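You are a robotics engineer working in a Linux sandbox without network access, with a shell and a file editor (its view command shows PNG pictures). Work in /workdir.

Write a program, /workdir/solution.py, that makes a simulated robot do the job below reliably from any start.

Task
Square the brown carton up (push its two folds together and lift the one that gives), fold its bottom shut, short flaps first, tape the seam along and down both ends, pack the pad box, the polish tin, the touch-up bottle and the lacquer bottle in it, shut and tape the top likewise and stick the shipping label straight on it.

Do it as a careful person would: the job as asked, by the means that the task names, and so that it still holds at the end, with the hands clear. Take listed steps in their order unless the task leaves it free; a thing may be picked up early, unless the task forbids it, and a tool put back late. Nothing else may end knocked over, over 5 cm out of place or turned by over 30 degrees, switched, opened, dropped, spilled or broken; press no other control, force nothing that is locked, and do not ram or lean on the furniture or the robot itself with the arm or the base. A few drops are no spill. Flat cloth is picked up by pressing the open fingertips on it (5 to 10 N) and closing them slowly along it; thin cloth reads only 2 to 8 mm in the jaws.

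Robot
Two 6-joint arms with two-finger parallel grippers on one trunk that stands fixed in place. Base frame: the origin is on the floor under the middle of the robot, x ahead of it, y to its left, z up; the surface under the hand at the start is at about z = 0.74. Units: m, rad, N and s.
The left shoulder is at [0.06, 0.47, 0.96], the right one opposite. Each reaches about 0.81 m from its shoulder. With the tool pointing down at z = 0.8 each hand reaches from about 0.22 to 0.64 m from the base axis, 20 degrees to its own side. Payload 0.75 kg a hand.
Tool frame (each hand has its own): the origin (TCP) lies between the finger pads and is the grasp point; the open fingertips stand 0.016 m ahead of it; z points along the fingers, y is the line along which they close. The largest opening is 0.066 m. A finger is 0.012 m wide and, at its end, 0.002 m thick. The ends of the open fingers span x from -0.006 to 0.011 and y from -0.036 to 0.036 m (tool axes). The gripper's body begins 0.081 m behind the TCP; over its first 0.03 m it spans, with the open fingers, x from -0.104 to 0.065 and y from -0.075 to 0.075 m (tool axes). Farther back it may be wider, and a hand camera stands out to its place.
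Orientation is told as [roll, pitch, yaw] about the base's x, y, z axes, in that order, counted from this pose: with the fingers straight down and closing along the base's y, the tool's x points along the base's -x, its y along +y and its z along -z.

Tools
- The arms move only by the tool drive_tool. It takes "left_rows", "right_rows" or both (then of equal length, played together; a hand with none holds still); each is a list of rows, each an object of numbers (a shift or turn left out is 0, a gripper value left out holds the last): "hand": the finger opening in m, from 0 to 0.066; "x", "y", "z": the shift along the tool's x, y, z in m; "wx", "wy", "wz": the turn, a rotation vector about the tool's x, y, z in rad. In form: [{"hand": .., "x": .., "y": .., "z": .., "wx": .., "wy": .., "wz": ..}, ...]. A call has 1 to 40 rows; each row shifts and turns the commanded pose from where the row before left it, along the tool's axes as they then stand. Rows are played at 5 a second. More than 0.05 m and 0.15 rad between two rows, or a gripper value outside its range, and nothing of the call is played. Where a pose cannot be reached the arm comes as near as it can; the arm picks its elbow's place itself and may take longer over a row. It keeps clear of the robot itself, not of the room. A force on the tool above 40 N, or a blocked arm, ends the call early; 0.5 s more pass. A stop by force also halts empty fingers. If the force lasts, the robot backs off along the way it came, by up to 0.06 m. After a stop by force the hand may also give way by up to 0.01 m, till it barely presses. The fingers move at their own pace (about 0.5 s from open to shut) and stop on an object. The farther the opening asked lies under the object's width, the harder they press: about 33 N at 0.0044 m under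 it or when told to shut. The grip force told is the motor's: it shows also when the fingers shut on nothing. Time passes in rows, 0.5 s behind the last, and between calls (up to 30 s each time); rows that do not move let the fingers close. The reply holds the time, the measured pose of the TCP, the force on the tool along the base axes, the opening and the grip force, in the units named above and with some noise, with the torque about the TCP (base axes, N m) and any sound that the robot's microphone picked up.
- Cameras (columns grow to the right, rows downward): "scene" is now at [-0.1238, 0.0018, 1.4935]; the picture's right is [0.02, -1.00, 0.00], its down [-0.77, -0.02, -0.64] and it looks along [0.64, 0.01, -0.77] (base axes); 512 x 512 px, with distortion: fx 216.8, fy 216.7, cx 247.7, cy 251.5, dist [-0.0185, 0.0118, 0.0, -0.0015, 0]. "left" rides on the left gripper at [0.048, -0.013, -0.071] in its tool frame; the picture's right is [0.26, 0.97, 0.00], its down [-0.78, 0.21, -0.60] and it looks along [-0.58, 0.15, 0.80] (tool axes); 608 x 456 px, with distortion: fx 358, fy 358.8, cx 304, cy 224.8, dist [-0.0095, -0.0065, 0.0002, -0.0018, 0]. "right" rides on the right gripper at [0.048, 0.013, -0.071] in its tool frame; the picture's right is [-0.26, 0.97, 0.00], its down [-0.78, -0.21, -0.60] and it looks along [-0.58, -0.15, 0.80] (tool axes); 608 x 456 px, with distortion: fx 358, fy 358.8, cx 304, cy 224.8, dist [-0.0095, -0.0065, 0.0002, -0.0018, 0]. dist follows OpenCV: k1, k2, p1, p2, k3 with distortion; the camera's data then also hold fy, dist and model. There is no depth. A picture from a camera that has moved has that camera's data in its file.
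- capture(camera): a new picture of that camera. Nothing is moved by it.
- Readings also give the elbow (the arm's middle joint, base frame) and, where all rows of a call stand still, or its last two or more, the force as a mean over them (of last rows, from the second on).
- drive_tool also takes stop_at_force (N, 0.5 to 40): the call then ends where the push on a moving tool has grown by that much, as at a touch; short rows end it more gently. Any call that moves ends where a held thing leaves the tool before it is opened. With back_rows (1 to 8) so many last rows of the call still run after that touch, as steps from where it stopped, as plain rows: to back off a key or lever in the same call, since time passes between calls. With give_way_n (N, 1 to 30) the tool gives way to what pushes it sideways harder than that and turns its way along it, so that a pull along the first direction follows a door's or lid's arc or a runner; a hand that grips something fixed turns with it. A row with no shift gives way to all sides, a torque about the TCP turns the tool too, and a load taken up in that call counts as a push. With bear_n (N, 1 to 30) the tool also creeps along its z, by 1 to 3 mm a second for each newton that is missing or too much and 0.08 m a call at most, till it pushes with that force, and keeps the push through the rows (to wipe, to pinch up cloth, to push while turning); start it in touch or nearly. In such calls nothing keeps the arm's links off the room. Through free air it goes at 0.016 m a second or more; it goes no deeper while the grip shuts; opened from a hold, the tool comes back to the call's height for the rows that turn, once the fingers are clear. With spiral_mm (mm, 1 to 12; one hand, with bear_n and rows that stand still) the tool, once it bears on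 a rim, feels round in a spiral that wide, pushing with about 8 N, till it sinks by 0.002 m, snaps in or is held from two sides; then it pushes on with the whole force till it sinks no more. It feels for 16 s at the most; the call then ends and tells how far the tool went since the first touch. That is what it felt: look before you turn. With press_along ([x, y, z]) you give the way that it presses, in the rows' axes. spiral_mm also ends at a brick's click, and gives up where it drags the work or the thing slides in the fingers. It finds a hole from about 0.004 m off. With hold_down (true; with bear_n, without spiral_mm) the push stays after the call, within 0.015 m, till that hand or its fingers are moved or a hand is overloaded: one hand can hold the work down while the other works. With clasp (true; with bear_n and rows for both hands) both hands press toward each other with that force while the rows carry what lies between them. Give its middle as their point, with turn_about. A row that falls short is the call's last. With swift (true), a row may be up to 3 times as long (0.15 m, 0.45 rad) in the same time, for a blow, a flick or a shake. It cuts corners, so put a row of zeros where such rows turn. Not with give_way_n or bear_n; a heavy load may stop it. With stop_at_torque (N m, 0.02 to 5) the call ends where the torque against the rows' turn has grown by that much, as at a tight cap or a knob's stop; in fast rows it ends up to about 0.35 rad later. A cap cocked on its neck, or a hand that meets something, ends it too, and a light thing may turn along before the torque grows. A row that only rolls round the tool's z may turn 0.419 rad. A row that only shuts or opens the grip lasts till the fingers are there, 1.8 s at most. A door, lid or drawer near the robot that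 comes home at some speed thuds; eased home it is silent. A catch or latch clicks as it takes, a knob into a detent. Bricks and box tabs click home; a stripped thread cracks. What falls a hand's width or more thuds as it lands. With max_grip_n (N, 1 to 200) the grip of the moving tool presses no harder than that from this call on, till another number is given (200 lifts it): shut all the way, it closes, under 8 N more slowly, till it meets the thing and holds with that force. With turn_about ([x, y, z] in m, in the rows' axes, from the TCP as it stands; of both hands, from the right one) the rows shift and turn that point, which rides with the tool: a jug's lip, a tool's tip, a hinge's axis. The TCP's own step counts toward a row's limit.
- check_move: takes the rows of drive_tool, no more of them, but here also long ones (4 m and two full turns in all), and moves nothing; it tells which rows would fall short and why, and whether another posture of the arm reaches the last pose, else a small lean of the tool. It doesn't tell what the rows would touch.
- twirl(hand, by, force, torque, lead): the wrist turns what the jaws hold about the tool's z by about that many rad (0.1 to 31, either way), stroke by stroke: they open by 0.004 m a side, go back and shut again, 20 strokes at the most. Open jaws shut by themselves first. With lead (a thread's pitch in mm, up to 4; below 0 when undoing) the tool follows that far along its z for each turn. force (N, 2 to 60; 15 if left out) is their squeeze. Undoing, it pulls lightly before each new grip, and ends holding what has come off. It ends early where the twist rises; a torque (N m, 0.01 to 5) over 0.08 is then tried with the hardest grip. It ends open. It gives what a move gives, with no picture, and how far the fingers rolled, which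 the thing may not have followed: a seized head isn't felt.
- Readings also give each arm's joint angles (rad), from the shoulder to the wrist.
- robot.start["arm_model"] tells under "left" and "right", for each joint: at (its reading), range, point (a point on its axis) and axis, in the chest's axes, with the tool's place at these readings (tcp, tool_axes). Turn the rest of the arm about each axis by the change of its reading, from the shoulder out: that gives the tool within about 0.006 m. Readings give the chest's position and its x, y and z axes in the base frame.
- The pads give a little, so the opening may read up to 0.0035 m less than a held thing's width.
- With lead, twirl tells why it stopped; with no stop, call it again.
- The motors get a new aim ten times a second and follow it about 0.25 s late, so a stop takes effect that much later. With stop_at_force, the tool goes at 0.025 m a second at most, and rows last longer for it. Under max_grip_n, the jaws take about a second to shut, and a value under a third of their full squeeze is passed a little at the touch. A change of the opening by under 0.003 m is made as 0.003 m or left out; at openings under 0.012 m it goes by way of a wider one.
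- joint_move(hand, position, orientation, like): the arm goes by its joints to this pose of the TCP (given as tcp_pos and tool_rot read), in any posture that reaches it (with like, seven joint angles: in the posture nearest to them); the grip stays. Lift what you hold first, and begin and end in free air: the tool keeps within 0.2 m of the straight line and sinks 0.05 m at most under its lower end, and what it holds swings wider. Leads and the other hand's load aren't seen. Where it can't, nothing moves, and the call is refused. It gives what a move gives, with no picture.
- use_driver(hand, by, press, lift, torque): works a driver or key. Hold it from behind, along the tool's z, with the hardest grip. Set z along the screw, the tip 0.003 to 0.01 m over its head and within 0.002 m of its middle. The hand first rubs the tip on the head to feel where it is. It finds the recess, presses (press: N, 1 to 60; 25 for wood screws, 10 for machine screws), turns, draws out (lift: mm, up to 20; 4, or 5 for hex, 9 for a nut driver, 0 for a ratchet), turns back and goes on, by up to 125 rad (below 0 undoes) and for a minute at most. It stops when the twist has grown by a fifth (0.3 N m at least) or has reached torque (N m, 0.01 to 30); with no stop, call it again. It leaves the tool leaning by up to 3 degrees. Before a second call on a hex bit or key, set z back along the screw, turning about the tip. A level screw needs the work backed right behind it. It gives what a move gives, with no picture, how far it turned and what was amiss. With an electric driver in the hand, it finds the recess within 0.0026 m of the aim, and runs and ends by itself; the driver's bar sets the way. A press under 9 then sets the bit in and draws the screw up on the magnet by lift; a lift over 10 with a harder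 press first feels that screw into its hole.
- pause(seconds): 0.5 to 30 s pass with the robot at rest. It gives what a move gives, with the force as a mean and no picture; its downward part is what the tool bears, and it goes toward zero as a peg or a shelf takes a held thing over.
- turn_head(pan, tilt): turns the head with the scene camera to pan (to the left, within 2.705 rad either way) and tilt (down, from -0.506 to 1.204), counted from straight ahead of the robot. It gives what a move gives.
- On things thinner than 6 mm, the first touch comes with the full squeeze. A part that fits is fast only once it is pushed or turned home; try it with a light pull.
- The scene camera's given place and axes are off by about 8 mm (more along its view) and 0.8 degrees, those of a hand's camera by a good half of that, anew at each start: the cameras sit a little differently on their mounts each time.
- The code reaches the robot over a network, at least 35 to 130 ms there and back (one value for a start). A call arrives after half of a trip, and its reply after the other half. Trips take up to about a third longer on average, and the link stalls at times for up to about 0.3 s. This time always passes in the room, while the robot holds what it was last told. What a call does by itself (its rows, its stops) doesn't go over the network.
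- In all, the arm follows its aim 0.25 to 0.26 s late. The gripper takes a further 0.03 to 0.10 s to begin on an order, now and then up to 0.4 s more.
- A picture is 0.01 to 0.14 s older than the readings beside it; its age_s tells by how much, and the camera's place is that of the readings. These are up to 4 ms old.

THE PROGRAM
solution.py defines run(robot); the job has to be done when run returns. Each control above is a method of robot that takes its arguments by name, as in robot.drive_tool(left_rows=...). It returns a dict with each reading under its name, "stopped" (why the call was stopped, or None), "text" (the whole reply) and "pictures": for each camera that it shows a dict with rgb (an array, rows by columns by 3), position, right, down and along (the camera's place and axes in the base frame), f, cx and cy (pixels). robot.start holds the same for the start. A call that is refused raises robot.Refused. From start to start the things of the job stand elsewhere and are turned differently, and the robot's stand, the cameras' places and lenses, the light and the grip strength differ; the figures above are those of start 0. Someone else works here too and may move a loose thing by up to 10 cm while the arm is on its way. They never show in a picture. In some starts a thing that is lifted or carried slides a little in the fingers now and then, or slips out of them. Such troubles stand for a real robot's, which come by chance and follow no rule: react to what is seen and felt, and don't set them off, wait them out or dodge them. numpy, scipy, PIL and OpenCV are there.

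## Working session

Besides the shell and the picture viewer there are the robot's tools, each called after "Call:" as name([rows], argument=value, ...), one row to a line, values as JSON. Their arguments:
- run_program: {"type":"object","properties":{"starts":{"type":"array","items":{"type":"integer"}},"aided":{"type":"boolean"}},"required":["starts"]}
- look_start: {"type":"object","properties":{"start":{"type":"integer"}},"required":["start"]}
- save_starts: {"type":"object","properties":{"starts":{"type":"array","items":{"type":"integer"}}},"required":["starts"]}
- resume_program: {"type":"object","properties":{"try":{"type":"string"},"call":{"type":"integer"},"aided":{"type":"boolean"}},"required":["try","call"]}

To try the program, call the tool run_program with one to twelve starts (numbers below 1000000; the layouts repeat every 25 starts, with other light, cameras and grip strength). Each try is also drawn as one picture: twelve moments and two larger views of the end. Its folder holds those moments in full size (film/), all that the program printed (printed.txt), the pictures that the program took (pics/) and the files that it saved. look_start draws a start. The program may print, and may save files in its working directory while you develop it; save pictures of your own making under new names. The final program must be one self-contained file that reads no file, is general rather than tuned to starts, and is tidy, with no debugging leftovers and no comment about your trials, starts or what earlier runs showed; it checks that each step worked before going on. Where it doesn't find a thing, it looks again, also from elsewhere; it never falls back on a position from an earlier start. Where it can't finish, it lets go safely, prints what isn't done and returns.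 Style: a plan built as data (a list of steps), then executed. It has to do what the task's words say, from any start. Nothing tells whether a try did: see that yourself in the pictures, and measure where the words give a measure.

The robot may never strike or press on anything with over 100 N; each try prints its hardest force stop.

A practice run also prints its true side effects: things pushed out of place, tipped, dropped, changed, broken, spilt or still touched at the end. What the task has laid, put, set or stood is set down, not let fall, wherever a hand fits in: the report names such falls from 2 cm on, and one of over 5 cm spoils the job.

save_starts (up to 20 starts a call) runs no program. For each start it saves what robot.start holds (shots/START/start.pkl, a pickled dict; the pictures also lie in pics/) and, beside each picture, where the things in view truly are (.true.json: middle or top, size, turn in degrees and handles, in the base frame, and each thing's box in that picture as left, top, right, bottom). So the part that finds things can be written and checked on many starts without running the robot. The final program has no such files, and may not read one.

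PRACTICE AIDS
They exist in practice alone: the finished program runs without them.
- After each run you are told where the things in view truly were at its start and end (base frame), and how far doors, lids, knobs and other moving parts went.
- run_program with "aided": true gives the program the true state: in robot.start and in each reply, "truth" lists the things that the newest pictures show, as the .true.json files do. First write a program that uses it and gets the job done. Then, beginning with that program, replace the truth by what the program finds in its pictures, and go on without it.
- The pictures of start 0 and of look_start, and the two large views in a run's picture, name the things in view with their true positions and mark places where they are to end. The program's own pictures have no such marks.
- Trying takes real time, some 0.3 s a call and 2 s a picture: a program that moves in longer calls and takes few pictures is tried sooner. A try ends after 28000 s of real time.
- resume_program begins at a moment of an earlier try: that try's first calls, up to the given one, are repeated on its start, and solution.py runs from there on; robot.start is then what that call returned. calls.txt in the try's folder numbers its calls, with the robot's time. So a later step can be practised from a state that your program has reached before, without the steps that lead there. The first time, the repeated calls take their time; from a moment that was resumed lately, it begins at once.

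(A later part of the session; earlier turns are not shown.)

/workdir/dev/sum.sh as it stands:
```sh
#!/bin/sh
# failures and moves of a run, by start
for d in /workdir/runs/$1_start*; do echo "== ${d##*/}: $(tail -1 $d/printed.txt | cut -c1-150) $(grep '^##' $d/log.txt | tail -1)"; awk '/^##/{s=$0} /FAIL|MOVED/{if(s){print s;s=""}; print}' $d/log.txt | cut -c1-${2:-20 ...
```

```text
truly, at the start (base frame, m): brown carton middle [0.363, 0.045, 0.742], turned -90.0 degrees; pad box middle [0.415, -0.254, 0.754], turned -169.0 degrees; brown carton inside top [0.318, 0.045, 0.813], turned -90.0 degrees; polish tin middle [0.618, -0.268, 0.753], turned -21.0 degrees; touch-up bottle middle [0.598, -0.117, 0.777], turned -132.0 degrees; lacquer bottle middle [0.521, -0.298, 0.777], turned 28.0 degrees; shipping label middle [0.576, 0.14, 0.815], turned -90.0 degrees; brown carton back wall middle [0.363, -0.095, 0.751], turned to 178.0 degrees (shut 90.0, open 0.0); brown carton back bottom flap middle [0.277, -0.095, 0.751], turned to 0.0 degrees (shut 90.0, open 0.0); brown carton back top flap middle [0.449, -0.095, 0.751], turned to 0.0 degrees (shut 90.0, open 0.0); brown carton left bottom flap middle [0.281, 0.075, 0.748], turned to 0.0 degrees (shut 90.0, open 0.0); brown carton front bottom flap middle [0.277, 0.045, 0.742], turned to 0.0 degrees (shut 90.0, open 0.0); brown carton left wall middle [0.363, 0.075, 0.748], turned to 2.0 degrees (shut 90.0, open 0.0); brown carton left top flap middle [0.445, 0.075, 0.748], turned to 0.0 degrees (shut 90.0, open 0.0); brown carton front top flap middle [0.449, 0.045, 0.742], turned to 0.0 degrees (shut 90.0, open 0.0); red tape gun middle [0.407, 0.284, 0.769], turned 2.0 degrees
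truly, at the end (base frame, m): brown carton middle [0.436, -0.12, 0.792], turned -94.0 degrees; shipping label middle [0.385, -0.12, 0.845], turned 176.0 degrees; brown carton right top flap middle [0.359, -0.184, 0.839], turned to 90.0 degrees (shut 90.0, open 0.0); brown carton right wall middle [0.358, -0.219, 0.792], turned to 87.7 degrees (shut 90.0, open 0.0); red tape gun middle [0.402, 0.28, 0.769], turned 2.0 degrees; brown carton back top flap middle [0.328, -0.118, 0.843], turned to 90.3 degrees (shut 90.0, open 0.0); brown carton front top flap middle [0.401, -0.117, 0.843], turned to 90.3 degrees (shut 90.0, open 0.0); brown carton back wall middle [0.293, -0.116, 0.792], turned to 92.3 degrees (shut 90.0, open 0.0); brown carton left top flap middle [0.37, -0.052, 0.839], turned to 90.0 degrees (shut 90.0, open 0.0)
truly, parts that move: brown carton back wall turns from 90 (shut) to 0 (open) degrees: 178 at the start, 45.6 to 178 on the way, 92.3 at the end; brown carton back bottom flap turns from 90 (shut) to 0 (open) degrees: 0 at the start, -88.6 to 90.4 on the way, 90 at the end; brown carton back top flap turns from 90 (shut) to 0 (open) degrees: 0 at the start, -83.1 to 90.3 on the way, 90.3 at the end; brown carton left bottom flap turns from 90 (shut) to 0 (open) degrees: 0 at the start, 0 to 148.6 on the way, 89.7 at the end; brown carton front bottom flap turns from 90 (shut) to 0 (open) degrees: 0 at the start, -84.1 to 90.3 on the way, 90 at the end; brown carton left wall turns from 90 (shut) to 0 (open) degrees: 2 at the start, 2 to 134.4 on the way, 87.7 at the end; brown carton left top flap turns from 90 (shut) to 0 (open) degrees: 0 at the start, 0 to 147.9 on the way, 90 at the end; brown carton front top flap turns from 90 (shut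) to 0 (open) degrees: 0 at the start, -84.3 to 90.4 on the way, 90.3 at the end
done

start 10: the program ran to its end; ended at 835 s after 487 calls; force stops 0; side effects: none; picture: runs/081_start10/film.png
truly, at the start (base frame, m): pad box middle [0.396, -0.124, 0.754], turned 180.0 degrees; brown carton inside top [0.318, 0.145, 0.813], turned -90.0 degrees; polish tin middle [0.572, 0.136, 0.753], turned -1.0 degrees; touch-up bottle middle [0.575, -0.301, 0.777], turned 51.0 degrees; lacquer bottle middle [0.537, -0.132, 0.777], turned -23.0 degrees; shipping label middle [0.576, 0.24, 0.815], turned -90.0 degrees; brown carton back wall middle [0.363, 0.005, 0.751], turned to 178.0 degrees (shut 90.0, open 0.0); brown carton back bottom flap middle [0.277, 0.005, 0.751], turned to 0.0 degrees (shut 90.0, open 0.0); brown carton back top flap middle [0.449, 0.005, 0.751], turned to 0.0 degrees (shut 90.0, open 0.0); brown carton front bottom flap middle [0.277, 0.145, 0.742], turned to 0.0 degrees (shut 90.0, open 0.0); brown carton left wall middle [0.363, 0.175, 0.748], turned to 2.0 degrees (shut 90.0, open 0.0); brown carton front top flap middle [0.449, 0.145, 0.742], turned to 0.0 degrees (shut 90.0, open 0.0); brown carton left bottom flap middle [0.281, 0.175, 0.748], turned to 0.0 degrees (shut 90.0, open 0.0); brown carton left top flap middle [0.445, 0.175, 0.748], turned to 0.0 degrees (shut 90.0, open 0.0)
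truly, at the end (base frame, m): brown carton middle [0.298, 0.08, 0.861], turned -143.0 degrees; pad box middle [0.499, -0.49, 0.754], turned 18.0 degrees; brown carton inside top [0.341, 0.022, 0.906], turned -143.0 degrees; polish tin middle [0.405, -0.669, 0.753], turned -152.0 degrees; touch-up bottle middle [0.408, -0.549, 0.777], turned 22.0 degrees; lacquer bottle middle [0.494, -0.611, 0.777], turned -70.0 degrees; shipping label middle [0.576, 0.24, 0.815], turned -90.0 degrees; brown carton front bottom flap middle [0.291, 0.09, 0.946], turned to -19.9 degrees (shut 90.0, open 0.0); brown carton right bottom flap middle [0.262, -0.037, 0.944], turned to -0.0 degrees (shut 90.0, open 0.0); brown carton back bottom flap middle [0.4, -0.046, 0.943], turned to -31.1 degrees (shut 90.0, open 0.0); brown carton left bottom flap middle [0.425, 0.085, 0.944], turned to 0.0 degrees (shut 90.0, open 0.0); brown carton right wall middle [0.262, -0.037, 0.861], turned to 92.4 degrees (shut 90.0, open 0.0); brown carton back wall middle [0.389, -0.032, 0.861], turned to 87.6 degrees (shut 90.0, open 0.0); brown carton left wall middle [0.425, 0.085, 0.861], turned to 92.4 degrees (shut 90.0, open 0.0); brown carton right top flap middle [0.262, -0.037, 0.779], turned to -0.0 degrees (shut 90.0, open 0.0); brown carton front top flap middle [0.299, 0.08, 0.775], turned to 0.2 degrees (shut 90.0, open 0.0)
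truly, parts that move: brown carton back wall turns from 90 (shut) to 0 (open) degrees: 178 at the start, 45 to 178 on the way, 87.6 at the end; brown carton back bottom flap turns from 90 (shut) to 0 (open) degrees: 0 at the start, -39.2 to 0 on the way, -31.1 at the end; brown carton back top flap turns from 90 (shut) to 0 (open) degrees: 0 at the start, -1.3 to 1 on the way, -0.1 at the end; brown carton front bottom flap turns from 90 (shut) to 0 (open) degrees: 0 at the start, -23.1 to 0.2 on the way, -19.9 at the end; brown carton left wall turns from 90 (shut) to 0 (open) degrees: 2 at the start, 2 to 135 on the way, 92.4 at the end; brown carton front top flap turns from 90 (shut) to 0 (open) degrees: 0 at the start, 0 to 1.2 on the way, 0.2 at the end; brown carton left bottom flap turns from 90 (shut) to 0 (open) degrees: 0 at the start, 0 to 0 on the way, 0 at the end; brown carton left top flap turns from 90 (shut) to 0 (open) degrees: 0 at the start, 0 to 0.3 on the way, 0.3 at the end
Trying to spread the bottom's long flaps: a hand fell short.
Not done: spread the bottom's long flaps

start 13: the program ran to its end; ended at 1829 s after 885 calls; force stops 0; side effects: none; picture: runs/081_start13/film.png
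truly, at the start (base frame, m): pad box middle [0.365, -0.251, 0.754], turned 100.0 degrees; brown carton inside top [0.337, 0.227, 0.813], turned -93.0 degrees; polish tin middle [0.429, -0.125, 0.753], turned -12.0 degrees; touch-up bottle middle [0.549, 0.132, 0.777], turned -47.0 degrees; lacquer bottle middle [0.581, -0.073, 0.777], turned 48.0 degrees; shipping label middle [0.569, 0.239, 0.815], turned -88.0 degrees; brown carton left wall middle [0.383, 0.255, 0.748], turned to 2.0 degrees (shut 90.0, open 0.0); brown carton right wall middle [0.374, 0.054, 0.744], turned to 2.0 degrees (shut 90.0, open 0.0); brown carton back wall middle [0.375, 0.085, 0.751], turned to 178.0 degrees (shut 90.0, open 0.0); brown carton left top flap middle [0.466, 0.251, 0.748], turned to 0.0 degrees (shut 90.0, open 0.0); brown carton left bottom flap middle [0.301, 0.259, 0.748], turned to 0.0 degrees (shut 90.0, open 0.0); brown carton back bottom flap middle [0.289, 0.089, 0.751], turned to 0.0 degrees (shut 90.0, open 0.0); brown carton right top flap middle [0.456, 0.051, 0.744], turned to -0.0 degrees (shut 90.0, open 0.0); brown carton front top flap middle [0.468, 0.22, 0.742], turned to 0.0 degrees (shut 90.0, open 0.0); brown carton front bottom flap middle [0.296, 0.229, 0.742], turned to 0.0 degrees (shut 90.0, open 0.0); brown carton back top flap middle [0.461, 0.081, 0.751], turned to 0.0 degrees (shut 90.0, open 0.0)
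truly, at the end (base frame, m): brown carton middle [0.436, -0.072, 0.792], turned -92.0 degrees; shipping label middle [0.386, -0.07, 0.845], turned 178.0 degrees; red tape gun middle [0.466, 0.424, 0.769], turned 3.0 degrees; brown carton right top flap middle [0.362, -0.137, 0.838], turned to 92.2 degrees (shut 90.0, open 0.0); brown carton right wall middle [0.361, -0.173, 0.792], turned to 89.0 degrees (shut 90.0, open 0.0); brown carton back top flap middle [0.328, -0.071, 0.843], turned to 90.4 degrees (shut 90.0, open 0.0); brown carton front top flap middle [0.401, -0.071, 0.843], turned to 90.5 degrees (shut 90.0, open 0.0); brown carton back wall middle [0.293, -0.07, 0.792], turned to 91.0 degrees (shut 90.0, open 0.0)
truly, parts that move: brown carton left wall turns from 90 (shut) to 0 (open) degrees: 2 at the start, 2 to 135 on the way, 89 at the end; brown carton right wall turns from 90 (shut) to 0 (open) degrees: 2 at the start, 2 to 135 on the way, 89 at the end; brown carton back wall turns from 90 (shut) to 0 (open) degrees: 178 at the start, 45 to 178 on the way, 91 at the end; brown carton left top flap turns from 90 (shut) to 0 (open) degrees: 0 at the start, 0 to 149.2 on the way, 93.2 at the end; brown carton left bottom flap turns from 90 (shut) to 0 (open) degrees: 0 at the start, 0 to 149.7 on the way, 89.7 at the end; brown carton back bottom flap turns from 90 (shut) to 0 (open) degrees: 0 at the start, -78.6 to 90.7 on the way, 90 at the end; brown carton right top flap turns from 90 (shut) to 0 (open) degrees: -0 at the start, -0 to 148.7 on the way, 92.2 at the end; brown carton front top flap turns from 90 (shut) to 0 (open) degrees: 0 at the start, -79 to 90.7 on the way, 90.5 at the end
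Trying to set the goods aside: the fingers missed the pad box.
Trying to set the goods aside: the pad box is not where it was.
done

start 16: the program ran to its end; ended at 1730 s after 881 calls; force stops 0; side effects: none; picture: runs/081_start16/film.png
truly, at the start (base frame, m): pad box middle [0.533, -0.127, 0.754], turned -103.0 degrees; brown carton inside top [0.318, 0.195, 0.813], turned -90.0 degrees; polish tin middle [0.664, 0.154, 0.753], turned 105.0 degrees; touch-up bottle middle [0.617, -0.08, 0.777], turned 116.0 degrees; lacquer bottle middle [0.557, 0.029, 0.777], turned 126.0 degrees; shipping label middle [0.576, 0.29, 0.815], turned -90.0 degrees; brown carton left wall middle [0.363, 0.225, 0.748], turned to 2.0 degrees (shut 90.0, open 0.0); brown carton left top flap middle [0.445, 0.225, 0.748], turned to 0.0 degrees (shut 90.0, open 0.0); brown carton left bottom flap middle [0.28, 0.225, 0.748], turned to 0.0 degrees (shut 90.0, open 0.0); brown carton front top flap middle [0.449, 0.195, 0.742], turned to 0.0 degrees (shut 90.0, open 0.0); brown carton front bottom flap middle [0.277, 0.195, 0.742], turned to 0.0 degrees (shut 90.0, open 0.0); red tape gun middle [0.406, 0.434, 0.769], turned 2.0 degrees; brown carton back wall middle [0.363, 0.055, 0.751], turned to 178.0 degrees (shut 90.0, open 0.0); brown carton back top flap middle [0.449, 0.055, 0.751], turned to 0.0 degrees (shut 90.0, open 0.0); brown carton back bottom flap middle [0.277, 0.055, 0.751], turned to 0.0 degrees (shut 90.0, open 0.0); label feeder middle [0.614, 0.29, 0.777], turned -90.0 degrees
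truly, at the end (base frame, m): brown carton middle [0.44, -0.077, 0.792], turned -93.0 degrees; shipping label middle [0.39, -0.077, 0.845], turned 177.0 degrees; red tape gun middle [0.414, 0.436, 0.769], turned 1.0 degrees; brown carton right top flap middle [0.363, -0.141, 0.839], turned to 90.1 degrees (shut 90.0, open 0.0); brown carton right wall middle [0.362, -0.177, 0.792], turned to 87.6 degrees (shut 90.0, open 0.0); brown carton back top flap middle [0.331, -0.076, 0.843], turned to 90.3 degrees (shut 90.0, open 0.0); brown carton front top flap middle [0.404, -0.075, 0.843], turned to 90.3 degrees (shut 90.0, open 0.0); brown carton back wall middle [0.296, -0.074, 0.792], turned to 92.4 degrees (shut 90.0, open 0.0); label feeder middle [0.614, 0.29, 0.777], turned -90.0 degrees
truly, parts that move: brown carton left wall turns from 90 (shut) to 0 (open) degrees: 2 at the start, 2 to 135 on the way, 87.6 at the end; brown carton left top flap turns from 90 (shut) to 0 (open) degrees: 0 at the start, 0 to 147.9 on the way, 90 at the end; brown carton left bottom flap turns from 90 (shut) to 0 (open) degrees: 0 at the start, 0 to 148.6 on the way, 89.7 at the end; brown carton front top flap turns from 90 (shut) to 0 (open) degrees: 0 at the start, -80.6 to 90.4 on the way, 90.3 at the end; brown carton front bottom flap turns from 90 (shut) to 0 (open) degrees: 0 at the start, -81 to 90.3 on the way, 90 at the end; brown carton back wall turns from 90 (shut) to 0 (open) degrees: 178 at the start, 45 to 178 on the way, 92.4 at the end; brown carton back top flap turns from 90 (shut) to 0 (open) degrees: 0 at the start, -83.8 to 90.4 on the way, 90.3 at the end; brown carton back bottom flap turns from 90 (shut) to 0 (open) degrees: 0 at the start, -81.7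 to 90.4 on the way, 90 at the end
Trying to set the goods aside: the pad box is not where it was.
done

start 22: the program ran to its end; ended at 1769 s after 874 calls; force stops 0; side effects: none; picture: runs/081_start22/film.png
truly, at the start (base frame, m): brown carton middle [0.363, 0.045, 0.742], turned -90.0 degrees; pad box middle [0.514, -0.321, 0.754], turned 171.0 degrees; brown carton inside top [0.318, 0.045, 0.813], turned -90.0 degrees; polish tin middle [0.651, -0.152, 0.753], turned -68.0 degrees; touch-up bottle middle [0.423, -0.222, 0.777], turned -90.0 degrees; lacquer bottle middle [0.536, -0.017, 0.777], turned 153.0 degrees; shipping label middle [0.576, 0.14, 0.815], turned -90.0 degrees; brown carton left wall middle [0.363, 0.075, 0.748], turned to 2.0 degrees (shut 90.0, open 0.0); brown carton left bottom flap middle [0.281, 0.075, 0.748], turned to 0.0 degrees (shut 90.0, open 0.0); brown carton front bottom flap middle [0.277, 0.045, 0.742], turned to 0.0 degrees (shut 90.0, open 0.0); brown carton left top flap middle [0.445, 0.075, 0.748], turned to 0.0 degrees (shut 90.0, open 0.0); brown carton back bottom flap middle [0.277, -0.095, 0.751], turned to 0.0 degrees (shut 90.0, open 0.0); brown carton back wall middle [0.363, -0.095, 0.751], turned to 178.0 degrees (shut 90.0, open 0.0); brown carton front top flap middle [0.449, 0.045, 0.742], turned to 0.0 degrees (shut 90.0, open 0.0); brown carton back top flap middle [0.449, -0.095, 0.751], turned to 0.0 degrees (shut 90.0, open 0.0); red tape gun middle [0.407, 0.284, 0.769], turned 2.0 degrees
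truly, at the end (base frame, m): brown carton middle [0.432, -0.128, 0.792], turned -97.0 degrees; shipping label middle [0.379, -0.123, 0.845], turned 173.0 degrees; brown carton right top flap middle [0.351, -0.187, 0.839], turned to 90.2 degrees (shut 90.0, open 0.0); brown carton right wall middle [0.348, -0.222, 0.792], turned to 88.3 degrees (shut 90.0, open 0.0); red tape gun middle [0.425, 0.283, 0.769], turned 1.0 degrees; brown carton back top flap middle [0.324, -0.119, 0.843], turned to 90.2 degrees (shut 90.0, open 0.0); brown carton front top flap middle [0.397, -0.123, 0.843], turned to 90.3 degrees (shut 90.0, open 0.0); brown carton back wall middle [0.289, -0.114, 0.792], turned to 91.7 degrees (shut 90.0, open 0.0); brown carton left top flap middle [0.37, -0.055, 0.839], turned to 90.0 degrees (shut 90.0, open 0.0)
truly, parts that move: brown carton left wall turns from 90 (shut) to 0 (open) degrees: 2 at the start, 2 to 135 on the way, 88.3 at the end; brown carton left bottom flap turns from 90 (shut) to 0 (open) degrees: 0 at the start, 0 to 149.1 on the way, 89.7 at the end; brown carton front bottom flap turns from 90 (shut) to 0 (open) degrees: 0 at the start, -80.3 to 90.4 on the way, 90 at the end; brown carton left top flap turns from 90 (shut) to 0 (open) degrees: 0 at the start, 0 to 148 on the way, 90 at the end; brown carton back bottom flap turns from 90 (shut) to 0 (open) degrees: 0 at the start, -84.1 to 90.4 on the way, 90 at the end; brown carton back wall turns from 90 (shut) to 0 (open) degrees: 178 at the start, 45 to 178 on the way, 91.7 at the end; brown carton front top flap turns from 90 (shut) to 0 (open) degrees: 0 at the start, -86.8 to 90.4 on the way, 90.3 at the end; brown carton back top flap turns from 90 (shut) to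 0 (open) degrees: 0 at the start, -81.6 to 90.3 on the way, 90.2 at the end
Trying to set the goods aside: stopped in row 5 (right hand): the held thing left the tool; the commanded pose is now the measured one.
Trying to set the goods aside: stopped in row 8 (right hand): the held thing left the tool; the commanded pose is now the measured one.
done

start 11: the program ran to its end; ended at 1611 s after 832 calls; force stops 0; side effects: none; picture: runs/081_start11/film.png
truly, at the start (base frame, m): brown carton middle [0.363, 0.045, 0.742], turned -90.0 degrees; pad box middle [0.567, -0.039, 0.754], turned 166.0 degrees; brown carton inside top [0.318, 0.045, 0.813], turned -90.0 degrees; polish tin middle [0.637, -0.178, 0.753], turned 14.0 degrees; touch-up bottle middle [0.448, -0.248, 0.777], turned 166.0 degrees; lacquer bottle middle [0.532, -0.292, 0.777], turned -30.0 degrees; shipping label middle [0.576, 0.14, 0.815], turned -90.0 degrees; brown carton left wall middle [0.363, 0.075, 0.748], turned to 2.0 degrees (shut 90.0, open 0.0); brown carton left bottom flap middle [0.281, 0.075, 0.748], turned to 0.0 degrees (shut 90.0, open 0.0); brown carton front bottom flap middle [0.277, 0.045, 0.742], turned to 0.0 degrees (shut 90.0, open 0.0); brown carton left top flap middle [0.445, 0.075, 0.748], turned to 0.0 degrees (shut 90.0, open 0.0); brown carton front top flap middle [0.449, 0.045, 0.742], turned to 0.0 degrees (shut 90.0, open 0.0); brown carton back wall middle [0.363, -0.095, 0.751], turned to 178.0 degrees (shut 90.0, open 0.0); brown carton back bottom flap middle [0.277, -0.095, 0.751], turned to 0.0 degrees (shut 90.0, open 0.0); brown carton back top flap middle [0.449, -0.095, 0.751], turned to 0.0 degrees (shut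 90.0, open 0.0); red tape gun middle [0.407, 0.284, 0.769], turned 2.0 degrees
truly, at the end (base frame, m): brown carton middle [0.431, -0.131, 0.792], turned -98.0 degrees; shipping label middle [0.377, -0.128, 0.845], turned 172.0 degrees; brown carton right top flap middle [0.35, -0.189, 0.839], turned to 90.1 degrees (shut 90.0, open 0.0); brown carton right wall middle [0.346, -0.224, 0.792], turned to 87.8 degrees (shut 90.0, open 0.0); red tape gun middle [0.412, 0.278, 0.769], turned 1.0 degrees; brown carton back top flap middle [0.324, -0.121, 0.843], turned to 90.2 degrees (shut 90.0, open 0.0); brown carton front top flap middle [0.396, -0.126, 0.843], turned to 90.3 degrees (shut 90.0, open 0.0); brown carton back wall middle [0.288, -0.117, 0.792], turned to 92.2 degrees (shut 90.0, open 0.0); brown carton left top flap middle [0.37, -0.058, 0.839], turned to 90.0 degrees (shut 90.0, open 0.0)
truly, parts that move: brown carton left wall turns from 90 (shut) to 0 (open) degrees: 2 at the start, 2 to 135 on the way, 87.8 at the end; brown carton left bottom flap turns from 90 (shut) to 0 (open) degrees: 0 at the start, 0 to 148.7 on the way, 89.7 at the end; brown carton front bottom flap turns from 90 (shut) to 0 (open) degrees: 0 at the start, -80.3 to 90.3 on the way, 90 at the end; brown carton left top flap turns from 90 (shut) to 0 (open) degrees: 0 at the start, 0 to 148.2 on the way, 90 at the end; brown carton front top flap turns from 90 (shut) to 0 (open) degrees: 0 at the start, -86.5 to 90.4 on the way, 90.3 at the end; brown carton back wall turns from 90 (shut) to 0 (open) degrees: 178 at the start, 45 to 178 on the way, 92.2 at the end; brown carton back bottom flap turns from 90 (shut) to 0 (open) degrees: 0 at the start, -90.7 to 90.4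 on the way, 90 at the end; brown carton back top flap turns from 90 (shut) to 0 (open) degrees: 0 at the start, -80.7 to 90.3 on the way, 90.2 at the end
done

start 17: the program ran to its end; ended at 1804 s after 930 calls; force stops 0; side effects: none; picture: runs/081_start17/film.png
truly, at the start (base frame, m): brown carton middle [0.363, 0.145, 0.742], turned -90.0 degrees; pad box middle [0.615, 0.037, 0.754], turned -83.0 degrees; brown carton inside top [0.318, 0.145, 0.813], turned -90.0 degrees; polish tin middle [0.463, -0.139, 0.753], turned 115.0 degrees; touch-up bottle middle [0.607, -0.197, 0.777], turned 51.0 degrees; lacquer bottle middle [0.525, 0.122, 0.777], turned -103.0 degrees; shipping label middle [0.576, 0.24, 0.815], turned -90.0 degrees; brown carton left top flap middle [0.445, 0.175, 0.748], turned to 0.0 degrees (shut 90.0, open 0.0); brown carton left wall middle [0.363, 0.175, 0.748], turned to 2.0 degrees (shut 90.0, open 0.0); brown carton front top flap middle [0.449, 0.145, 0.742], turned to 0.0 degrees (shut 90.0, open 0.0); brown carton left bottom flap middle [0.28, 0.175, 0.748], turned to 0.0 degrees (shut 90.0, open 0.0); red tape gun middle [0.406, 0.384, 0.769], turned 2.0 degrees; brown carton front bottom flap middle [0.277, 0.145, 0.742], turned to 0.0 degrees (shut 90.0, open 0.0); label feeder middle [0.614, 0.24, 0.777], turned -90.0 degrees; brown carton back wall middle [0.363, 0.005, 0.751], turned to 178.0 degrees (shut 90.0, open 0.0); brown carton back bottom flap middle [0.277, 0.005, 0.751], turned to 0.0 degrees (shut 90.0, open 0.0)
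truly, at the end (base frame, m): brown carton middle [0.446, -0.07, 0.792], turned -93.0 degrees; shipping label middle [0.396, -0.07, 0.845], turned 178.0 degrees; red tape gun middle [0.412, 0.382, 0.769], turned 2.0 degrees; brown carton right top flap middle [0.37, -0.136, 0.839], turned to 90.0 degrees (shut 90.0, open 0.0); brown carton right wall middle [0.37, -0.171, 0.792], turned to 87.9 degrees (shut 90.0, open 0.0); brown carton back top flap middle [0.338, -0.071, 0.843], turned to 90.2 degrees (shut 90.0, open 0.0); brown carton front top flap middle [0.41, -0.069, 0.843], turned to 90.3 degrees (shut 90.0, open 0.0); brown carton back wall middle [0.302, -0.069, 0.792], turned to 92.1 degrees (shut 90.0, open 0.0)
truly, parts that move: brown carton left top flap turns from 90 (shut) to 0 (open) degrees: 0 at the start, 0 to 148.2 on the way, 90.1 at the end; brown carton left wall turns from 90 (shut) to 0 (open) degrees: 2 at the start, 2 to 134.4 on the way, 87.9 at the end; brown carton front top flap turns from 90 (shut) to 0 (open) degrees: 0 at the start, -88.9 to 90.4 on the way, 90.3 at the end; brown carton left bottom flap turns from 90 (shut) to 0 (open) degrees: 0 at the start, 0 to 148.4 on the way, 89.7 at the end; brown carton front bottom flap turns from 90 (shut) to 0 (open) degrees: 0 at the start, -83.5 to 90.3 on the way, 90 at the end; brown carton back wall turns from 90 (shut) to 0 (open) degrees: 178 at the start, 45.6 to 178 on the way, 92.1 at the end; brown carton back bottom flap turns from 90 (shut) to 0 (open) degrees: 0 at the start, -90.1 to 90.5 on the way, 90 at the end; brown carton back top flap turns from 90 (shut) to 0 (open) degrees: 0 at the start, -85.3 to 90.4 on the way, 90.2 at the end
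Trying to pack the pad box: the pad box is not where it was.
done

start 8: the program ran to its end; ended at 2006 s after 1085 calls; force stops 0; side effects: none; picture: runs/081_start8/film.png
truly, at the start (base frame, m): brown carton middle [0.363, 0.145, 0.742], turned -90.0 degrees; pad box middle [0.485, -0.175, 0.754], turned -108.0 degrees; brown carton inside top [0.318, 0.145, 0.813], turned -90.0 degrees; polish tin middle [0.621, -0.092, 0.753], turned -137.0 degrees; touch-up bottle middle [0.55, -0.187, 0.777], turned -20.0 degrees; lacquer bottle middle [0.66, 0.127, 0.777], turned 110.0 degrees; shipping label middle [0.576, 0.24, 0.815], turned -90.0 degrees; brown carton left bottom flap middle [0.281, 0.175, 0.748], turned to 0.0 degrees (shut 90.0, open 0.0); brown carton left wall middle [0.363, 0.175, 0.748], turned to 2.0 degrees (shut 90.0, open 0.0); brown carton front bottom flap middle [0.277, 0.145, 0.742], turned to 0.0 degrees (shut 90.0, open 0.0); brown carton left top flap middle [0.445, 0.175, 0.748], turned to 0.0 degrees (shut 90.0, open 0.0); brown carton front top flap middle [0.449, 0.145, 0.742], turned to 0.0 degrees (shut 90.0, open 0.0); brown carton back bottom flap middle [0.277, 0.005, 0.751], turned to 0.0 degrees (shut 90.0, open 0.0); brown carton back wall middle [0.363, 0.005, 0.751], turned to 178.0 degrees (shut 90.0, open 0.0); brown carton back top flap middle [0.449, 0.005, 0.751], turned to 0.0 degrees (shut 90.0, open 0.0); red tape gun middle [0.407, 0.384, 0.769], turned 2.0 degrees
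truly, at the end (base frame, m): brown carton middle [0.428, -0.041, 0.792], turned -132.0 degrees; pad box middle [0.397, 0.033, 0.761], turned -133.0 degrees; shipping label middle [0.576, 0.24, 0.815], turned -90.0 degrees; brown carton left top flap middle [0.418, 0.054, 0.839], turned to 90.0 degrees (shut 90.0, open 0.0); brown carton right top flap middle [0.328, -0.043, 0.839], turned to 90.2 degrees (shut 90.0, open 0.0); brown carton left wall middle [0.44, 0.081, 0.792], turned to 88.0 degrees (shut 90.0, open 0.0); brown carton right wall middle [0.305, -0.071, 0.792], turned to 88.0 degrees (shut 90.0, open 0.0); brown carton front top flap middle [0.401, -0.017, 0.843], turned to 90.3 degrees (shut 90.0, open 0.0); brown carton back top flap middle [0.344, 0.028, 0.843], turned to 90.3 degrees (shut 90.0, open 0.0); label feeder middle [0.614, 0.24, 0.777], turned -90.0 degrees; brown carton back wall middle [0.318, 0.051, 0.792], turned to 92.0 degrees (shut 90.0, open 0.0); red tape gun middle [0.424, 0.39, 0.769], turned 2.0 degrees; carton leaflet middle [0.817, 0.06, 0.873], turned -90.0 degrees
truly, parts that move: brown carton left bottom flap turns from 90 (shut) to 0 (open) degrees: 0 at the start, 0 to 149.2 on the way, 89.7 at the end; brown carton left wall turns from 90 (shut) to 0 (open) degrees: 2 at the start, 2 to 135 on the way, 88 at the end; brown carton front bottom flap turns from 90 (shut) to 0 (open) degrees: 0 at the start, -87.5 to 90.3 on the way, 90 at the end; brown carton left top flap turns from 90 (shut) to 0 (open) degrees: 0 at the start, 0 to 148.3 on the way, 90 at the end; brown carton front top flap turns from 90 (shut) to 0 (open) degrees: 0 at the start, -91 to 90.4 on the way, 90.3 at the end; brown carton back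 bottom flap turns from 90 (shut) to 0 (open) degrees: 0 at the start, -88.8 to 90.4 on the way, 90 at the end; brown carton back wall turns from 90 (shut) to 0 (open) degrees: 178 at the start, 45 to 178 on the way, 92 at the end; brown carton back top flap turns from 90 (shut) to 0 (open) degrees: 0 at the start, -86.5 to 90.3 on the way, 90.3 at the end
Trying to set the goods aside: the fingers missed the pad box.
Trying to set the goods aside: the pad box is not where it was.
Trying to tape the top: the tape does not take on the lid.
Trying to tape the top: the tape does not take on the lid.
Trying to tape the top: the tape does not take on the lid.
Trying to tape the top: the tape does not take on the near end.
Not done: tape the top

start 21: the program ran to its end; ended at 1978 s after 1059 calls; force stops 4, the hardest at 40 N; side effects: none; picture: runs/081_start21/film.png
truly, at the start (base frame, m): pad box middle [0.331, -0.162, 0.754], turned 88.0 degrees; brown carton inside top [0.286, 0.135, 0.813], turned -61.0 degrees; polish tin middle [0.447, -0.301, 0.753], turned 80.0 degrees; touch-up bottle middle [0.513, -0.299, 0.777], turned 173.0 degrees; lacquer bottle middle [0.594, 0.05, 0.777], turned 121.0 degrees; shipping label middle [0.572, 0.223, 0.815], turned -82.0 degrees; brown carton right bottom flap middle [0.335, -0.032, 0.744], turned to -0.0 degrees (shut 90.0, open 0.0); brown carton left wall middle [0.31, 0.183, 0.748], turned to 2.0 degrees (shut 90.0, open 0.0); brown carton back bottom flap middle [0.317, -0.007, 0.751], turned to 0.0 degrees (shut 90.0, open 0.0); brown carton left bottom flap middle [0.238, 0.144, 0.748], turned to 0.0 degrees (shut 90.0, open 0.0); brown carton left top flap middle [0.383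, 0.223, 0.748], turned to 0.0 degrees (shut 90.0, open 0.0); brown carton front bottom flap middle [0.249, 0.115, 0.742], turned to 0.0 degrees (shut 90.0, open 0.0); brown carton right wall middle [0.407, 0.008, 0.744], turned to 2.0 degrees (shut 90.0, open 0.0); brown carton front top flap middle [0.401, 0.198, 0.742], turned to 0.0 degrees (shut 90.0, open 0.0); brown carton back wall middle [0.392, 0.034, 0.751], turned to 178.0 degrees (shut 90.0, open 0.0); brown carton back top flap middle [0.468, 0.076, 0.751], turned to 0.0 degrees (shut 90.0, open 0.0)
truly, at the end (base frame, m): brown carton middle [0.433, -0.071, 0.792], turned -91.0 degrees; shipping label middle [0.592, 0.244, 0.815], turned -88.0 degrees; brown carton right top flap middle [0.361, -0.133, 0.839], turned to 90.2 degrees (shut 90.0, open 0.0); brown carton left top flap middle [0.361, 0.0, 0.839], turned to 90.1 degrees (shut 90.0, open 0.0); brown carton back top flap middle [0.325, -0.063, 0.843], turned to 90.3 degrees (shut 90.0, open 0.0); brown carton front top flap middle [0.397, -0.07, 0.843], turned to 90.3 degrees (shut 90.0, open 0.0); brown carton right wall middle [0.359, -0.168, 0.792], turned to 92.4 degrees (shut 90.0, open 0.0); brown carton left wall middle [0.363, 0.035, 0.792], turned to 92.4 degrees (shut 90.0, open 0.0); brown carton back wall middle [0.289, -0.062, 0.792], turned to 87.6 degrees (shut 90.0, open 0.0); brown carton right bottom flap middle [0.361, -0.133, 0.745], turned to 89.7 degrees (shut 90.0, open 0.0); brown carton left bottom flap middle [0.361, 0.0, 0.745], turned to 89.7 degrees (shut 90.0, open 0.0)
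truly, parts that move: brown carton right bottom flap turns from 90 (shut) to 0 (open) degrees: -0 at the start, -0 to 144.6 on the way, 89.7 at the end; brown carton left wall turns from 90 (shut) to 0 (open) degrees: 2 at the start, 2 to 135 on the way, 92.4 at the end; brown carton back bottom flap turns from 90 (shut) to 0 (open) degrees: 0 at the start, -88.2 to 90.4 on the way, 90 at the end; brown carton left bottom flap turns from 90 (shut) to 0 (open) degrees: 0 at the start, 0 to 148.6 on the way, 89.7 at the end; brown carton left top flap turns from 90 (shut) to 0 (open) degrees: 0 at the start, -0.3 to 148.1 on the way, 90.1 at the end; brown carton front bottom flap turns from 90 (shut) to 0 (open) degrees: 0 at the start, -84.5 to 90.3 on the way, 90 at the end; brown carton right wall turns from 90 (shut) to 0 (open) degrees: 2 at the start, 2 to 135 on the way, 92.4 at the end; brown carton front top flap turns from 90 (shut) to 0 (open) degrees: 0 at the start, -90.1 to 90.4 on the way, 90.3 at the end
Trying to set the goods aside: the pad box is not where it was.
Trying to tape the bottom: the tape does not run along the seam.
Letting go: stopped in row 9 (left hand): the arm was blocked; the commanded pose is now the measured one.
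Letting go: stopped in row 7 (left hand): the force on the tool passed its limit at 40 N (the readings are from after the stop); the commanded pose is now the measured one.
Trying to stick the label on: stopped in row 17 (left hand): the force on the tool passed its limit at 40 N (the readings are from after the stop); the commanded pose is now the measured one.
Letting go: stopped in row 5 (left hand): the held thing left the tool; the commanded pose is now the measured one.
Trying to stick the label on: the label has not come along.
Trying to stick the label on: stopped in row 20 (left hand): the force on the tool passed its limit at 40 N (the readings are from after the stop); the commanded pose is now the measured one.
Letting go: stopped in row 5 (left hand): the force on the tool passed its limit at 40 N (the readings are from after the stop); the commanded pose is now the measured one.
Trying to stick the label on: the label has not come along.
Not done: stick the label on
```

```bash
cd /workdir; dev/sum.sh 081
```

```text
== 081_start0: done ## end #835 c219 t=1660
## square the carton up #208 c48 t=365
   MOVED #98-223 c [0.296, 0.103, 0.742] -79.0 -> [0.366, -0.042, 0.742] -91.0 tilt 0 watch<look_at_carton<look_at_carton
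## stick the label on #772 c202 t=1538
   MOVED #798-799 shipping_label [0.554, 0.186, 0.815] -81.0 -> [0.556, 0.186, 0.821] -80.0 tilt 0 grip<peel_label<stick_label
== 081_start10: Not done: spread the bottom's long flaps ## spread the bottom's long flaps #314 c74 t=574
## square the carton up #228 c50 t=394
   MOVED #103-239 c [0.363, 0.145, 0.742] -90.0 -> [0.371, -0.04, 0.742] -91.0 tilt 0 watch<look_at_carton<look_at_carton
## spread the bottom's long flaps #314 c74 t=574
   FAIL check #343 c86
   FAIL check #393 c110
   FAIL check #443 c134
   FAIL #478 c152 a hand fell short @ flare_long_flaps>bend_flaps>approach_carton>approach>travel
   FAIL check #487 c155
== 081_start11: done ## end #832 c225 t=1610
## square the carton up #206 c48 t=352
   MOVED #209-216 c [0.363, 0.045, 0.742] -90.0 -> [0.369, -0.079, 0.742] -93.0 tilt 0 watch<look_at_carton<look_at_carton
## fold the top's long flaps #680 c189 t=1307
   MOVED #689-690 pad_box [0.372, 0.02, 0.761] -138.0 -> [0.369, 0.024, 0.761] -138.0 tilt 0 sweep<bend_flaps<fold_long_flaps
   MOVED #689-690 polish_tin [0.325, -0.02, 0.76] 51.0 -> [0.322, -0.016, 0.76] 51.0 tilt 8 sweep<bend_flaps<fold_long_flaps
   MOVED #689-690 touch-up_bottle [0.316, 0.029, 0.781] -99.0 -> [0.313, 0.033, 0.781] -99.0 tilt 0 sweep<bend_flaps<fold_long_flaps
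   MOVED #689-690 lacquer_bottle [0.37, -0.039, 0.78] -92.0 -> [0.366, -0.035, 0.78] -93.0 tilt 0 sweep<bend_flaps<fold_long_flaps
## stick the label on #767 c208 t=1489
   MOVED #795-796 shipping_label [0.576, 0.14, 0.815] -90.0 -> [0.578, 0.139, 0.821] -90.0 tilt 0 grip<peel_label<stick_label
== 081_start13: done ## end #885 c236 t=1829
## set the goods aside #125 c40 t=233
   MOVED #128-129 pad_box [0.365, -0.251, 0.754] 100.0 -> [0.324, -0.293, 0.754] 100.0 tilt 0 pick_good<carry<carry
   MOVED #129-130 pad_box [0.324, -0.293, 0.754] 100.0 -> [0.307, -0.308, 0.754] 102.0 tilt 0 settle<pick_good<carry
   FAIL #133 c41 the fingers missed the pad box @ set_goods_aside>carry>carry>pick_good
   FAIL check #136 c41
   FAIL #139 c42 the pad box is not where it was @ set_goods_aside>carry>carry>pick_good>confirm
   FAIL check #141 c42
## square the carton up #261 c59 t=474
   MOVED #221-272 c [0.382, 0.224, 0.742] -93.0 -> [0.363, -0.04, 0.742] -94.0 tilt 0 watch<look_at_carton<look_at_carton
## fold the top's long flaps #723 c194 t=1482
   MOVED #732-733 pad_box [0.373, 0.025, 0.761] 43.0 -> [0.37, 0.028, 0.761] 43.0 tilt 0 sweep<bend_flaps<fold_long_flaps
## stick the label on #814 c213 t=1680
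   MOVED #850-851 shipping_label [0.569, 0.239, 0.815] -88.0 -> [0.571, 0.239, 0.821] -88.0 tilt 0 grip<peel_label<stick_label
== 081_start16: done ## end #881 c241 t=1730
## set the goods aside #126 c40 t=222
   MOVED #126-127 pad_box [0.533, -0.127, 0.754] -103.0 -> [0.474, -0.139, 0.754] -106.0 tilt 0 travel<pick_good<carry
   MOVED #127-128 pad_box [0.474, -0.139, 0.754] -106.0 -> [0.441, -0.145, 0.754] -107.0 tilt 0 wait<confirm<pick_good
   FAIL #129 c41 the pad box is not where it was @ set_goods_aside>carry>carry>pick_good>confirm
   FAIL check #131 c41
## square the carton up #255 c58 t=439
   MOVED #99-266 c [0.363, 0.195, 0.742] -90.0 -> [0.362, -0.046, 0.742] -92.0 tilt 0 watch<look_at_carton<look_at_carton
## fold the top's long flaps #709 c193 t=1390
   MOVED #717-718 pad_box [0.367, 0.019, 0.761] -137.0 -> [0.372, 0.012, 0.761] -136.0 tilt 0 sweep<bend_flaps<fold_long_flaps
   MOVED #717-718 touch-up_bottle [0.311, 0.021, 0.781] -79.0 -> [0.316, 0.013, 0.781] -78.0 tilt 0 sweep<bend_flaps<fold_long_flaps
   MOVED #717-718 lacquer_bottle [0.366, -0.043, 0.781] 114.0 -> [0.373, -0.05, 0.78] 115.0 tilt 0 sweep<bend_flaps<fold_long_flaps
## tape the top #726 c199 t=1426
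   MOVED #731-732 lacquer_bottle [0.373, -0.05, 0.781] 115.0 -> [0.37, -0.045, 0.78] 113.0 tilt 0 sweep<slide_box<tape_seam
   MOVED #730-737 touch-up_bottle [0.316, 0.012, 0.781] -78.0 -> [0.316, 0.02, 0.781] -80.0 tilt 0 watch<look_at_carton<look_at_carton
## stick the label on #810 c218 t=1595
   MOVED #846-847 shipping_label [0.576, 0.29, 0.815] -90.0 -> [0.579, 0.289, 0.821] -90.0 tilt 0 grip<peel_label<stick_label
== 081_start17: done ## end #930 c258 t=1803
## square the carton up #232 c50 t=399
   MOVED #103-243 c [0.363, 0.145, 0.742] -90.0 -> [0.373, -0.036, 0.742] -91.0 tilt 0 watch<look_at_carton<look_at_carton
## pack the pad box #546 c153 t=1056
   MOVED #559-560 pad_box [0.424, -0.664, 0.754] 171.0 -> [0.4, -0.592, 0.754] 168.0 tilt 0 wait<confirm<pick_good
   FAIL #561 c159 the pad box is not where it was @ pack>pick_good>confirm
   FAIL check #582 c166
   MOVED #613-614 c [0.402, -0.053, 0.792] -136.0 -> [0.422, -0.031, 0.792] -136.0 tilt 90 set_good<pack<action
## pack the polish tin #619 c174 t=1182
   MOVED #648-649 c [0.422, -0.032, 0.792] -136.0 -> [0.425, -0.029, 0.792] -136.0 tilt 90 set_good<pack<action
## fold the top's short flaps #724 c198 t=1367
   MOVED #729-730 pad_box [0.381, 0.034, 0.76] -136.0 -> [0.369, 0.018, 0.76] -139.0 tilt 4 sweep<slide_box<fold_short_flaps
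   MOVED #729-730 polish_tin [0.345, -0.004, 0.774] 53.0 -> [0.331, -0.017, 0.774] 52.0 tilt 45 sweep<slide_box<fold_short_flaps
   MOVED #729-730 touch-up_bottle [0.34, 0.051, 0.781] 159.0 -> [0.329, 0.038, 0.781] 155.0 tilt 0 sweep<slide_box<fold_short_flaps
   MOVED #729-730 lacquer_bottle [0.4, -0.013, 0.781] -88.0 -> [0.385, -0.029, 0.781] -92.0 tilt 0 sweep<slide_box<fold_short_flaps
## stick the label on #857 c235 t=1664
   MOVED #893-894 shipping_label [0.576, 0.24, 0.815] -90.0 -> [0.578, 0.24, 0.821] -89.0 tilt 0 grip<peel_label<stick_label
== 081_start21: Not done: stick the label on ## stick the label on #914 c236 t=1800
## set the goods aside #126 c40 t=220
   MOVED #126-127 pad_box [0.331, -0.162, 0.754] 88.0 -> [0.237, -0.136, 0.754] 91.0 tilt 0 travel<pick_good<carry
   FAIL #129 c41 the pad box is not where it was @ set_goods_aside>carry>carry>pick_good>confirm
   FAIL check #131 c41
## square the carton up #237 c56 t=401
   MOVED #99-258 c [0.325, 0.157, 0.742] -61.0 -> [0.369, -0.043, 0.742] -89.0 tilt 0 confirm_carton<approach_carton<come_to_folds
## tape the bottom #404 c110 t=759
   FAIL #470 c118 the tape does not run along the seam @ tape_seam>lay_tape
   MOVED #472-473 c [0.43, 0.171, 0.876] -137.0 -> [0.433, 0.17, 0.882] -135.0 tilt 91 glide<let_go<let_go
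   MOVED #473-474 c [0.433, 0.17, 0.882] -135.0 -> [0.44, 0.188, 0.896] -137.0 tilt 89 glide<let_go<let_go
   MOVED #475-476 c [0.441, 0.188, 0.896] -137.0 -> [0.439, 0.278, 0.861] -175.0 tilt 90 travel<put_gun_back<let_go
   MOVED #475-476 shipping_label [0.572, 0.223, 0.815] -82.0 -> [0.602, 0.23, 0.816] -77.0 tilt 1 travel<put_gun_back<let_go
   MOVED #483-484 c [0.439, 0.278, 0.861] -175.0 -> [0.429, 0.23, 0.861] -173.0 tilt 90 travel<put_gun_back<let_go
   FAIL check #517 c130
## fold the top's long flaps #825 c217 t=1609
   MOVED #833-834 pad_box [0.375, 0.028, 0.761] -138.0 -> [0.371, 0.031, 0.761] -138.0 tilt 0 sweep<bend_flaps<fold_long_flaps
   MOVED #833-834 touch-up_bottle [0.318, 0.031, 0.781] -67.0 -> [0.314, 0.033, 0.781] -66.0 tilt 0 sweep<bend_flaps<fold_long_flaps
   MOVED #833-834 lacquer_bottle [0.375, -0.03, 0.781] 29.0 -> [0.372, -0.027, 0.781] 30.0 tilt 0 sweep<bend_flaps<fold_long_flaps
## stick the label on #914 c236 t=1800
   FAIL #942 c244 stopped in row 17 (left hand): the force on the tool passed its limit at 40 N (the readings are from after the @ stick_label>peel_label>sweep
   FAIL check #961 c247
   FAIL #976 c254 the label has not come along @ stick_label>lay_label>measure_label
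   FAIL check #992 c263
   FAIL #1009 c265 stopped in row 20 (left hand): the force on the tool passed its limit at 40 N (the readings are from after the @ stick_label>peel_label>sweep
   FAIL check #1028 c268
   FAIL #1043 c275 the label has not come along @ stick_label>lay_label>measure_label
   FAIL check #1059 c284
== 081_start22: done ## end #874 c230 t=1768
## set the goods aside #127 c40 t=227
   FAIL #198 c47 stopped in row 5 (right hand): the held thing left the tool; the commanded pose is now the measured one @ set_goods_aside>carry>carry>set_good>travel
   FAIL check #202 c47
   FAIL #234 c55 stopped in row 8 (right hand): the held thing left the tool; the commanded pose is now the measured one @ set_goods_aside>carry>carry>set_good>travel
   FAIL check #238 c55
## square the carton up #264 c59 t=445
   MOVED #267-274 c [0.363, 0.045, 0.742] -90.0 -> [0.369, -0.084, 0.742] -92.0 tilt 0 watch<look_at_carton<look_at_carton
## stick the label on #812 c213 t=1642
   MOVED #837-838 shipping_label [0.576, 0.14, 0.815] -90.0 -> [0.577, 0.14, 0.821] -90.0 tilt 0 grip<peel_label<stick_label
== 081_start3: Not done: stick the label on ## stick the label on #1107 c274 t=2167
## square the carton up #271 c54 t=457
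   MOVED #116-282 c [0.418, 0.171, 0.742] -76.0 -> [0.378, -0.037, 0.742] -88.0 tilt 0 watch<look_at_carton<look_at_carton
## tape the bottom #434 c108 t=802
   FAIL #502 c116 the tape does not run along the seam @ tape_seam>lay_tape
   FAIL check #535 c128
## fold the top's long flaps #892 c233 t=1725
   MOVED #901-902 pad_box [0.375, 0.019, 0.761] 44.0 -> [0.373, 0.023, 0.761] 45.0 tilt 0 sweep<bend_flaps<fold_long_flaps
   MOVED #901-902 lacquer_bottle [0.375, -0.04, 0.781] 52.0 -> [0.374, -0.036, 0.781] 52.0 tilt 0 sweep<bend_flaps<fold_long_flaps
## tape the top #910 c239 t=1761
   FAIL #958 c247 the tape does not take on the lid @ tape_seam>lay_tape
   FAIL check #974 c250
   FAIL #1022 c258 the tape does not take on the lid @ tape_seam>lay_tape
   FAIL check #1038 c261
## stick the label on #1107 c274 t=2167
   FAIL #1141 c292 the carton does not come along @ stick_label>slide_box
   FAIL check #1158 c301
   FAIL #1191 c319 the carton does not come along @ stick_label>slide_box
   FAIL check #1208 c328
   FAIL #1241 c346 the carton does not come along @ stick_label>slide_box
   FAIL check #1258 c355
   FAIL #1291 c373 the carton does not come along @ stick_label>slide_box
   FAIL check #1308 c382
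== 081_start5: Not done: spread the top's long flaps ## spread the top's long flaps #494 c138 t=964
## square the carton up #224 c50 t=390
   MOVED #113-234 c [0.362, 0.088, 0.742] -111.0 -> [0.366, -0.036, 0.742] -93.0 tilt 0 watch<look_at_carton<look_at_carton
## spread the top's long flaps #494 c138 t=964
   FAIL #500 c141 a hand fell short @ flare_long_flaps>slide_box>sweep
   FAIL check #511 c144
   FAIL #517 c147 a hand fell short @ flare_long_flaps>slide_box>sweep
   FAIL check #528 c150
   FAIL #534 c153 a hand fell short @ flare_long_flaps>slide_box>sweep
   FAIL check #545 c156
   FAIL #551 c159 a hand fell short @ flare_long_flaps>slide_box>sweep
   FAIL check #562 c162
== 081_start8: Not done: tape the top ## tape the top #749 c206 t=1440
## set the goods aside #125 c40 t=209
   MOVED #128-129 pad_box [0.485, -0.175, 0.754] -108.0 -> [0.417, -0.155, 0.754] -105.0 tilt 0 pick_good<carry<carry
   FAIL #132 c41 the fingers missed the pad box @ set_goods_aside>carry>carry>pick_good
   FAIL check #135 c41
   FAIL #138 c42 the pad box is not where it was @ set_goods_aside>carry>carry>pick_good>confirm
   FAIL check #140 c42
## square the carton up #261 c59 t=433
   MOVED #102-272 c [0.363, 0.145, 0.742] -90.0 -> [0.368, -0.047, 0.742] -90.0 tilt 0 watch<look_at_carton<look_at_carton
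## tape the top #749 c206 t=1440
   FAIL #794 c214 the tape does not take on the lid @ tape_seam>lay_tape
   MOVED #796-797 c [0.4, -0.054, 0.792] -136.0 -> [0.425, -0.033, 0.792] -140.0 tilt 90 glide<let_go<let_go
   MOVED #796-797 touch-up_bottle [0.317, 0.023, 0.781] 85.0 -> [0.348, 0.049, 0.781] 82.0 tilt 0 glide<let_go<let_go
   FAIL check #827 c226
   MOVED #748-838 pad_box [0.372, 0.021, 0.761] -138.0 -> [0.388, 0.029, 0.761] -137.0 tilt 0 watch<look_at_carton<look_at_carton
   MOVED #872-873 pad_box [0.388, 0.029, 0.761] -137.0 -> [0.393, 0.03, 0.761] -134.0 tilt 0 sweep<lay_tape<tape_seam
   FAIL #886 c240 the tape does not take on the lid @ tape_seam>lay_tape
   MOVED #888-889 c [0.422, -0.042, 0.792] -134.0 -> [0.433, -0.024, 0.792] -138.0 tilt 90 glide<let_go<let_go
   MOVED #888-889 pad_box [0.393, 0.033, 0.761] -135.0 -> [0.41, 0.052, 0.761] -139.0 tilt 0 glide<let_go<let_go
   FAIL check #914 c249
   MOVED #901-925 pad_box [0.41, 0.052, 0.761] -139.0 -> [0.389, 0.03, 0.761] -137.0 tilt 0 watch<look_at_carton<look_at_carton
   MOVED #959-960 pad_box [0.389, 0.03, 0.761] -137.0 -> [0.394, 0.031, 0.761] -134.0 tilt 0 sweep<lay_tape<tape_seam
   FAIL #972 c263 the tape does not take on the lid @ tape_seam>lay_tape
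   MOVED #974-975 c [0.423, -0.041, 0.792] -134.0 -> [0.44, -0.016, 0.792] -139.0 tilt 90 glide<let_go<let_go
   MOVED #974-975 pad_box [0.395, 0.033, 0.761] -135.0 -> [0.419, 0.061, 0.761] -140.0 tilt 0 glide<let_go<let_go
   FAIL check #1005 c275
   FAIL #1057 c289 the tape does not take on the near end @ tape_seam>lay_tape
   MOVED #987-1073 pad_box [0.419, 0.061, 0.761] -140.0 -> [0.397, 0.033, 0.761] -133.0 tilt 0 watch<look_at_carton<look_at_carton
   FAIL check #1085 c298
== 081_start9: done ## end #809 c225 t=1647
## square the carton up #193 c48 t=343
   MOVED #196-203 c [0.363, 0.045, 0.742] -90.0 -> [0.366, -0.085, 0.742] -92.0 tilt 0 watch<look_at_carton<look_at_carton
## stick the label on #736 c202 t=1509
   MOVED #772-773 shipping_label [0.576, 0.14, 0.815] -90.0 -> [0.578, 0.14, 0.821] -90.0 tilt 0 grip<peel_label<stick_label
```

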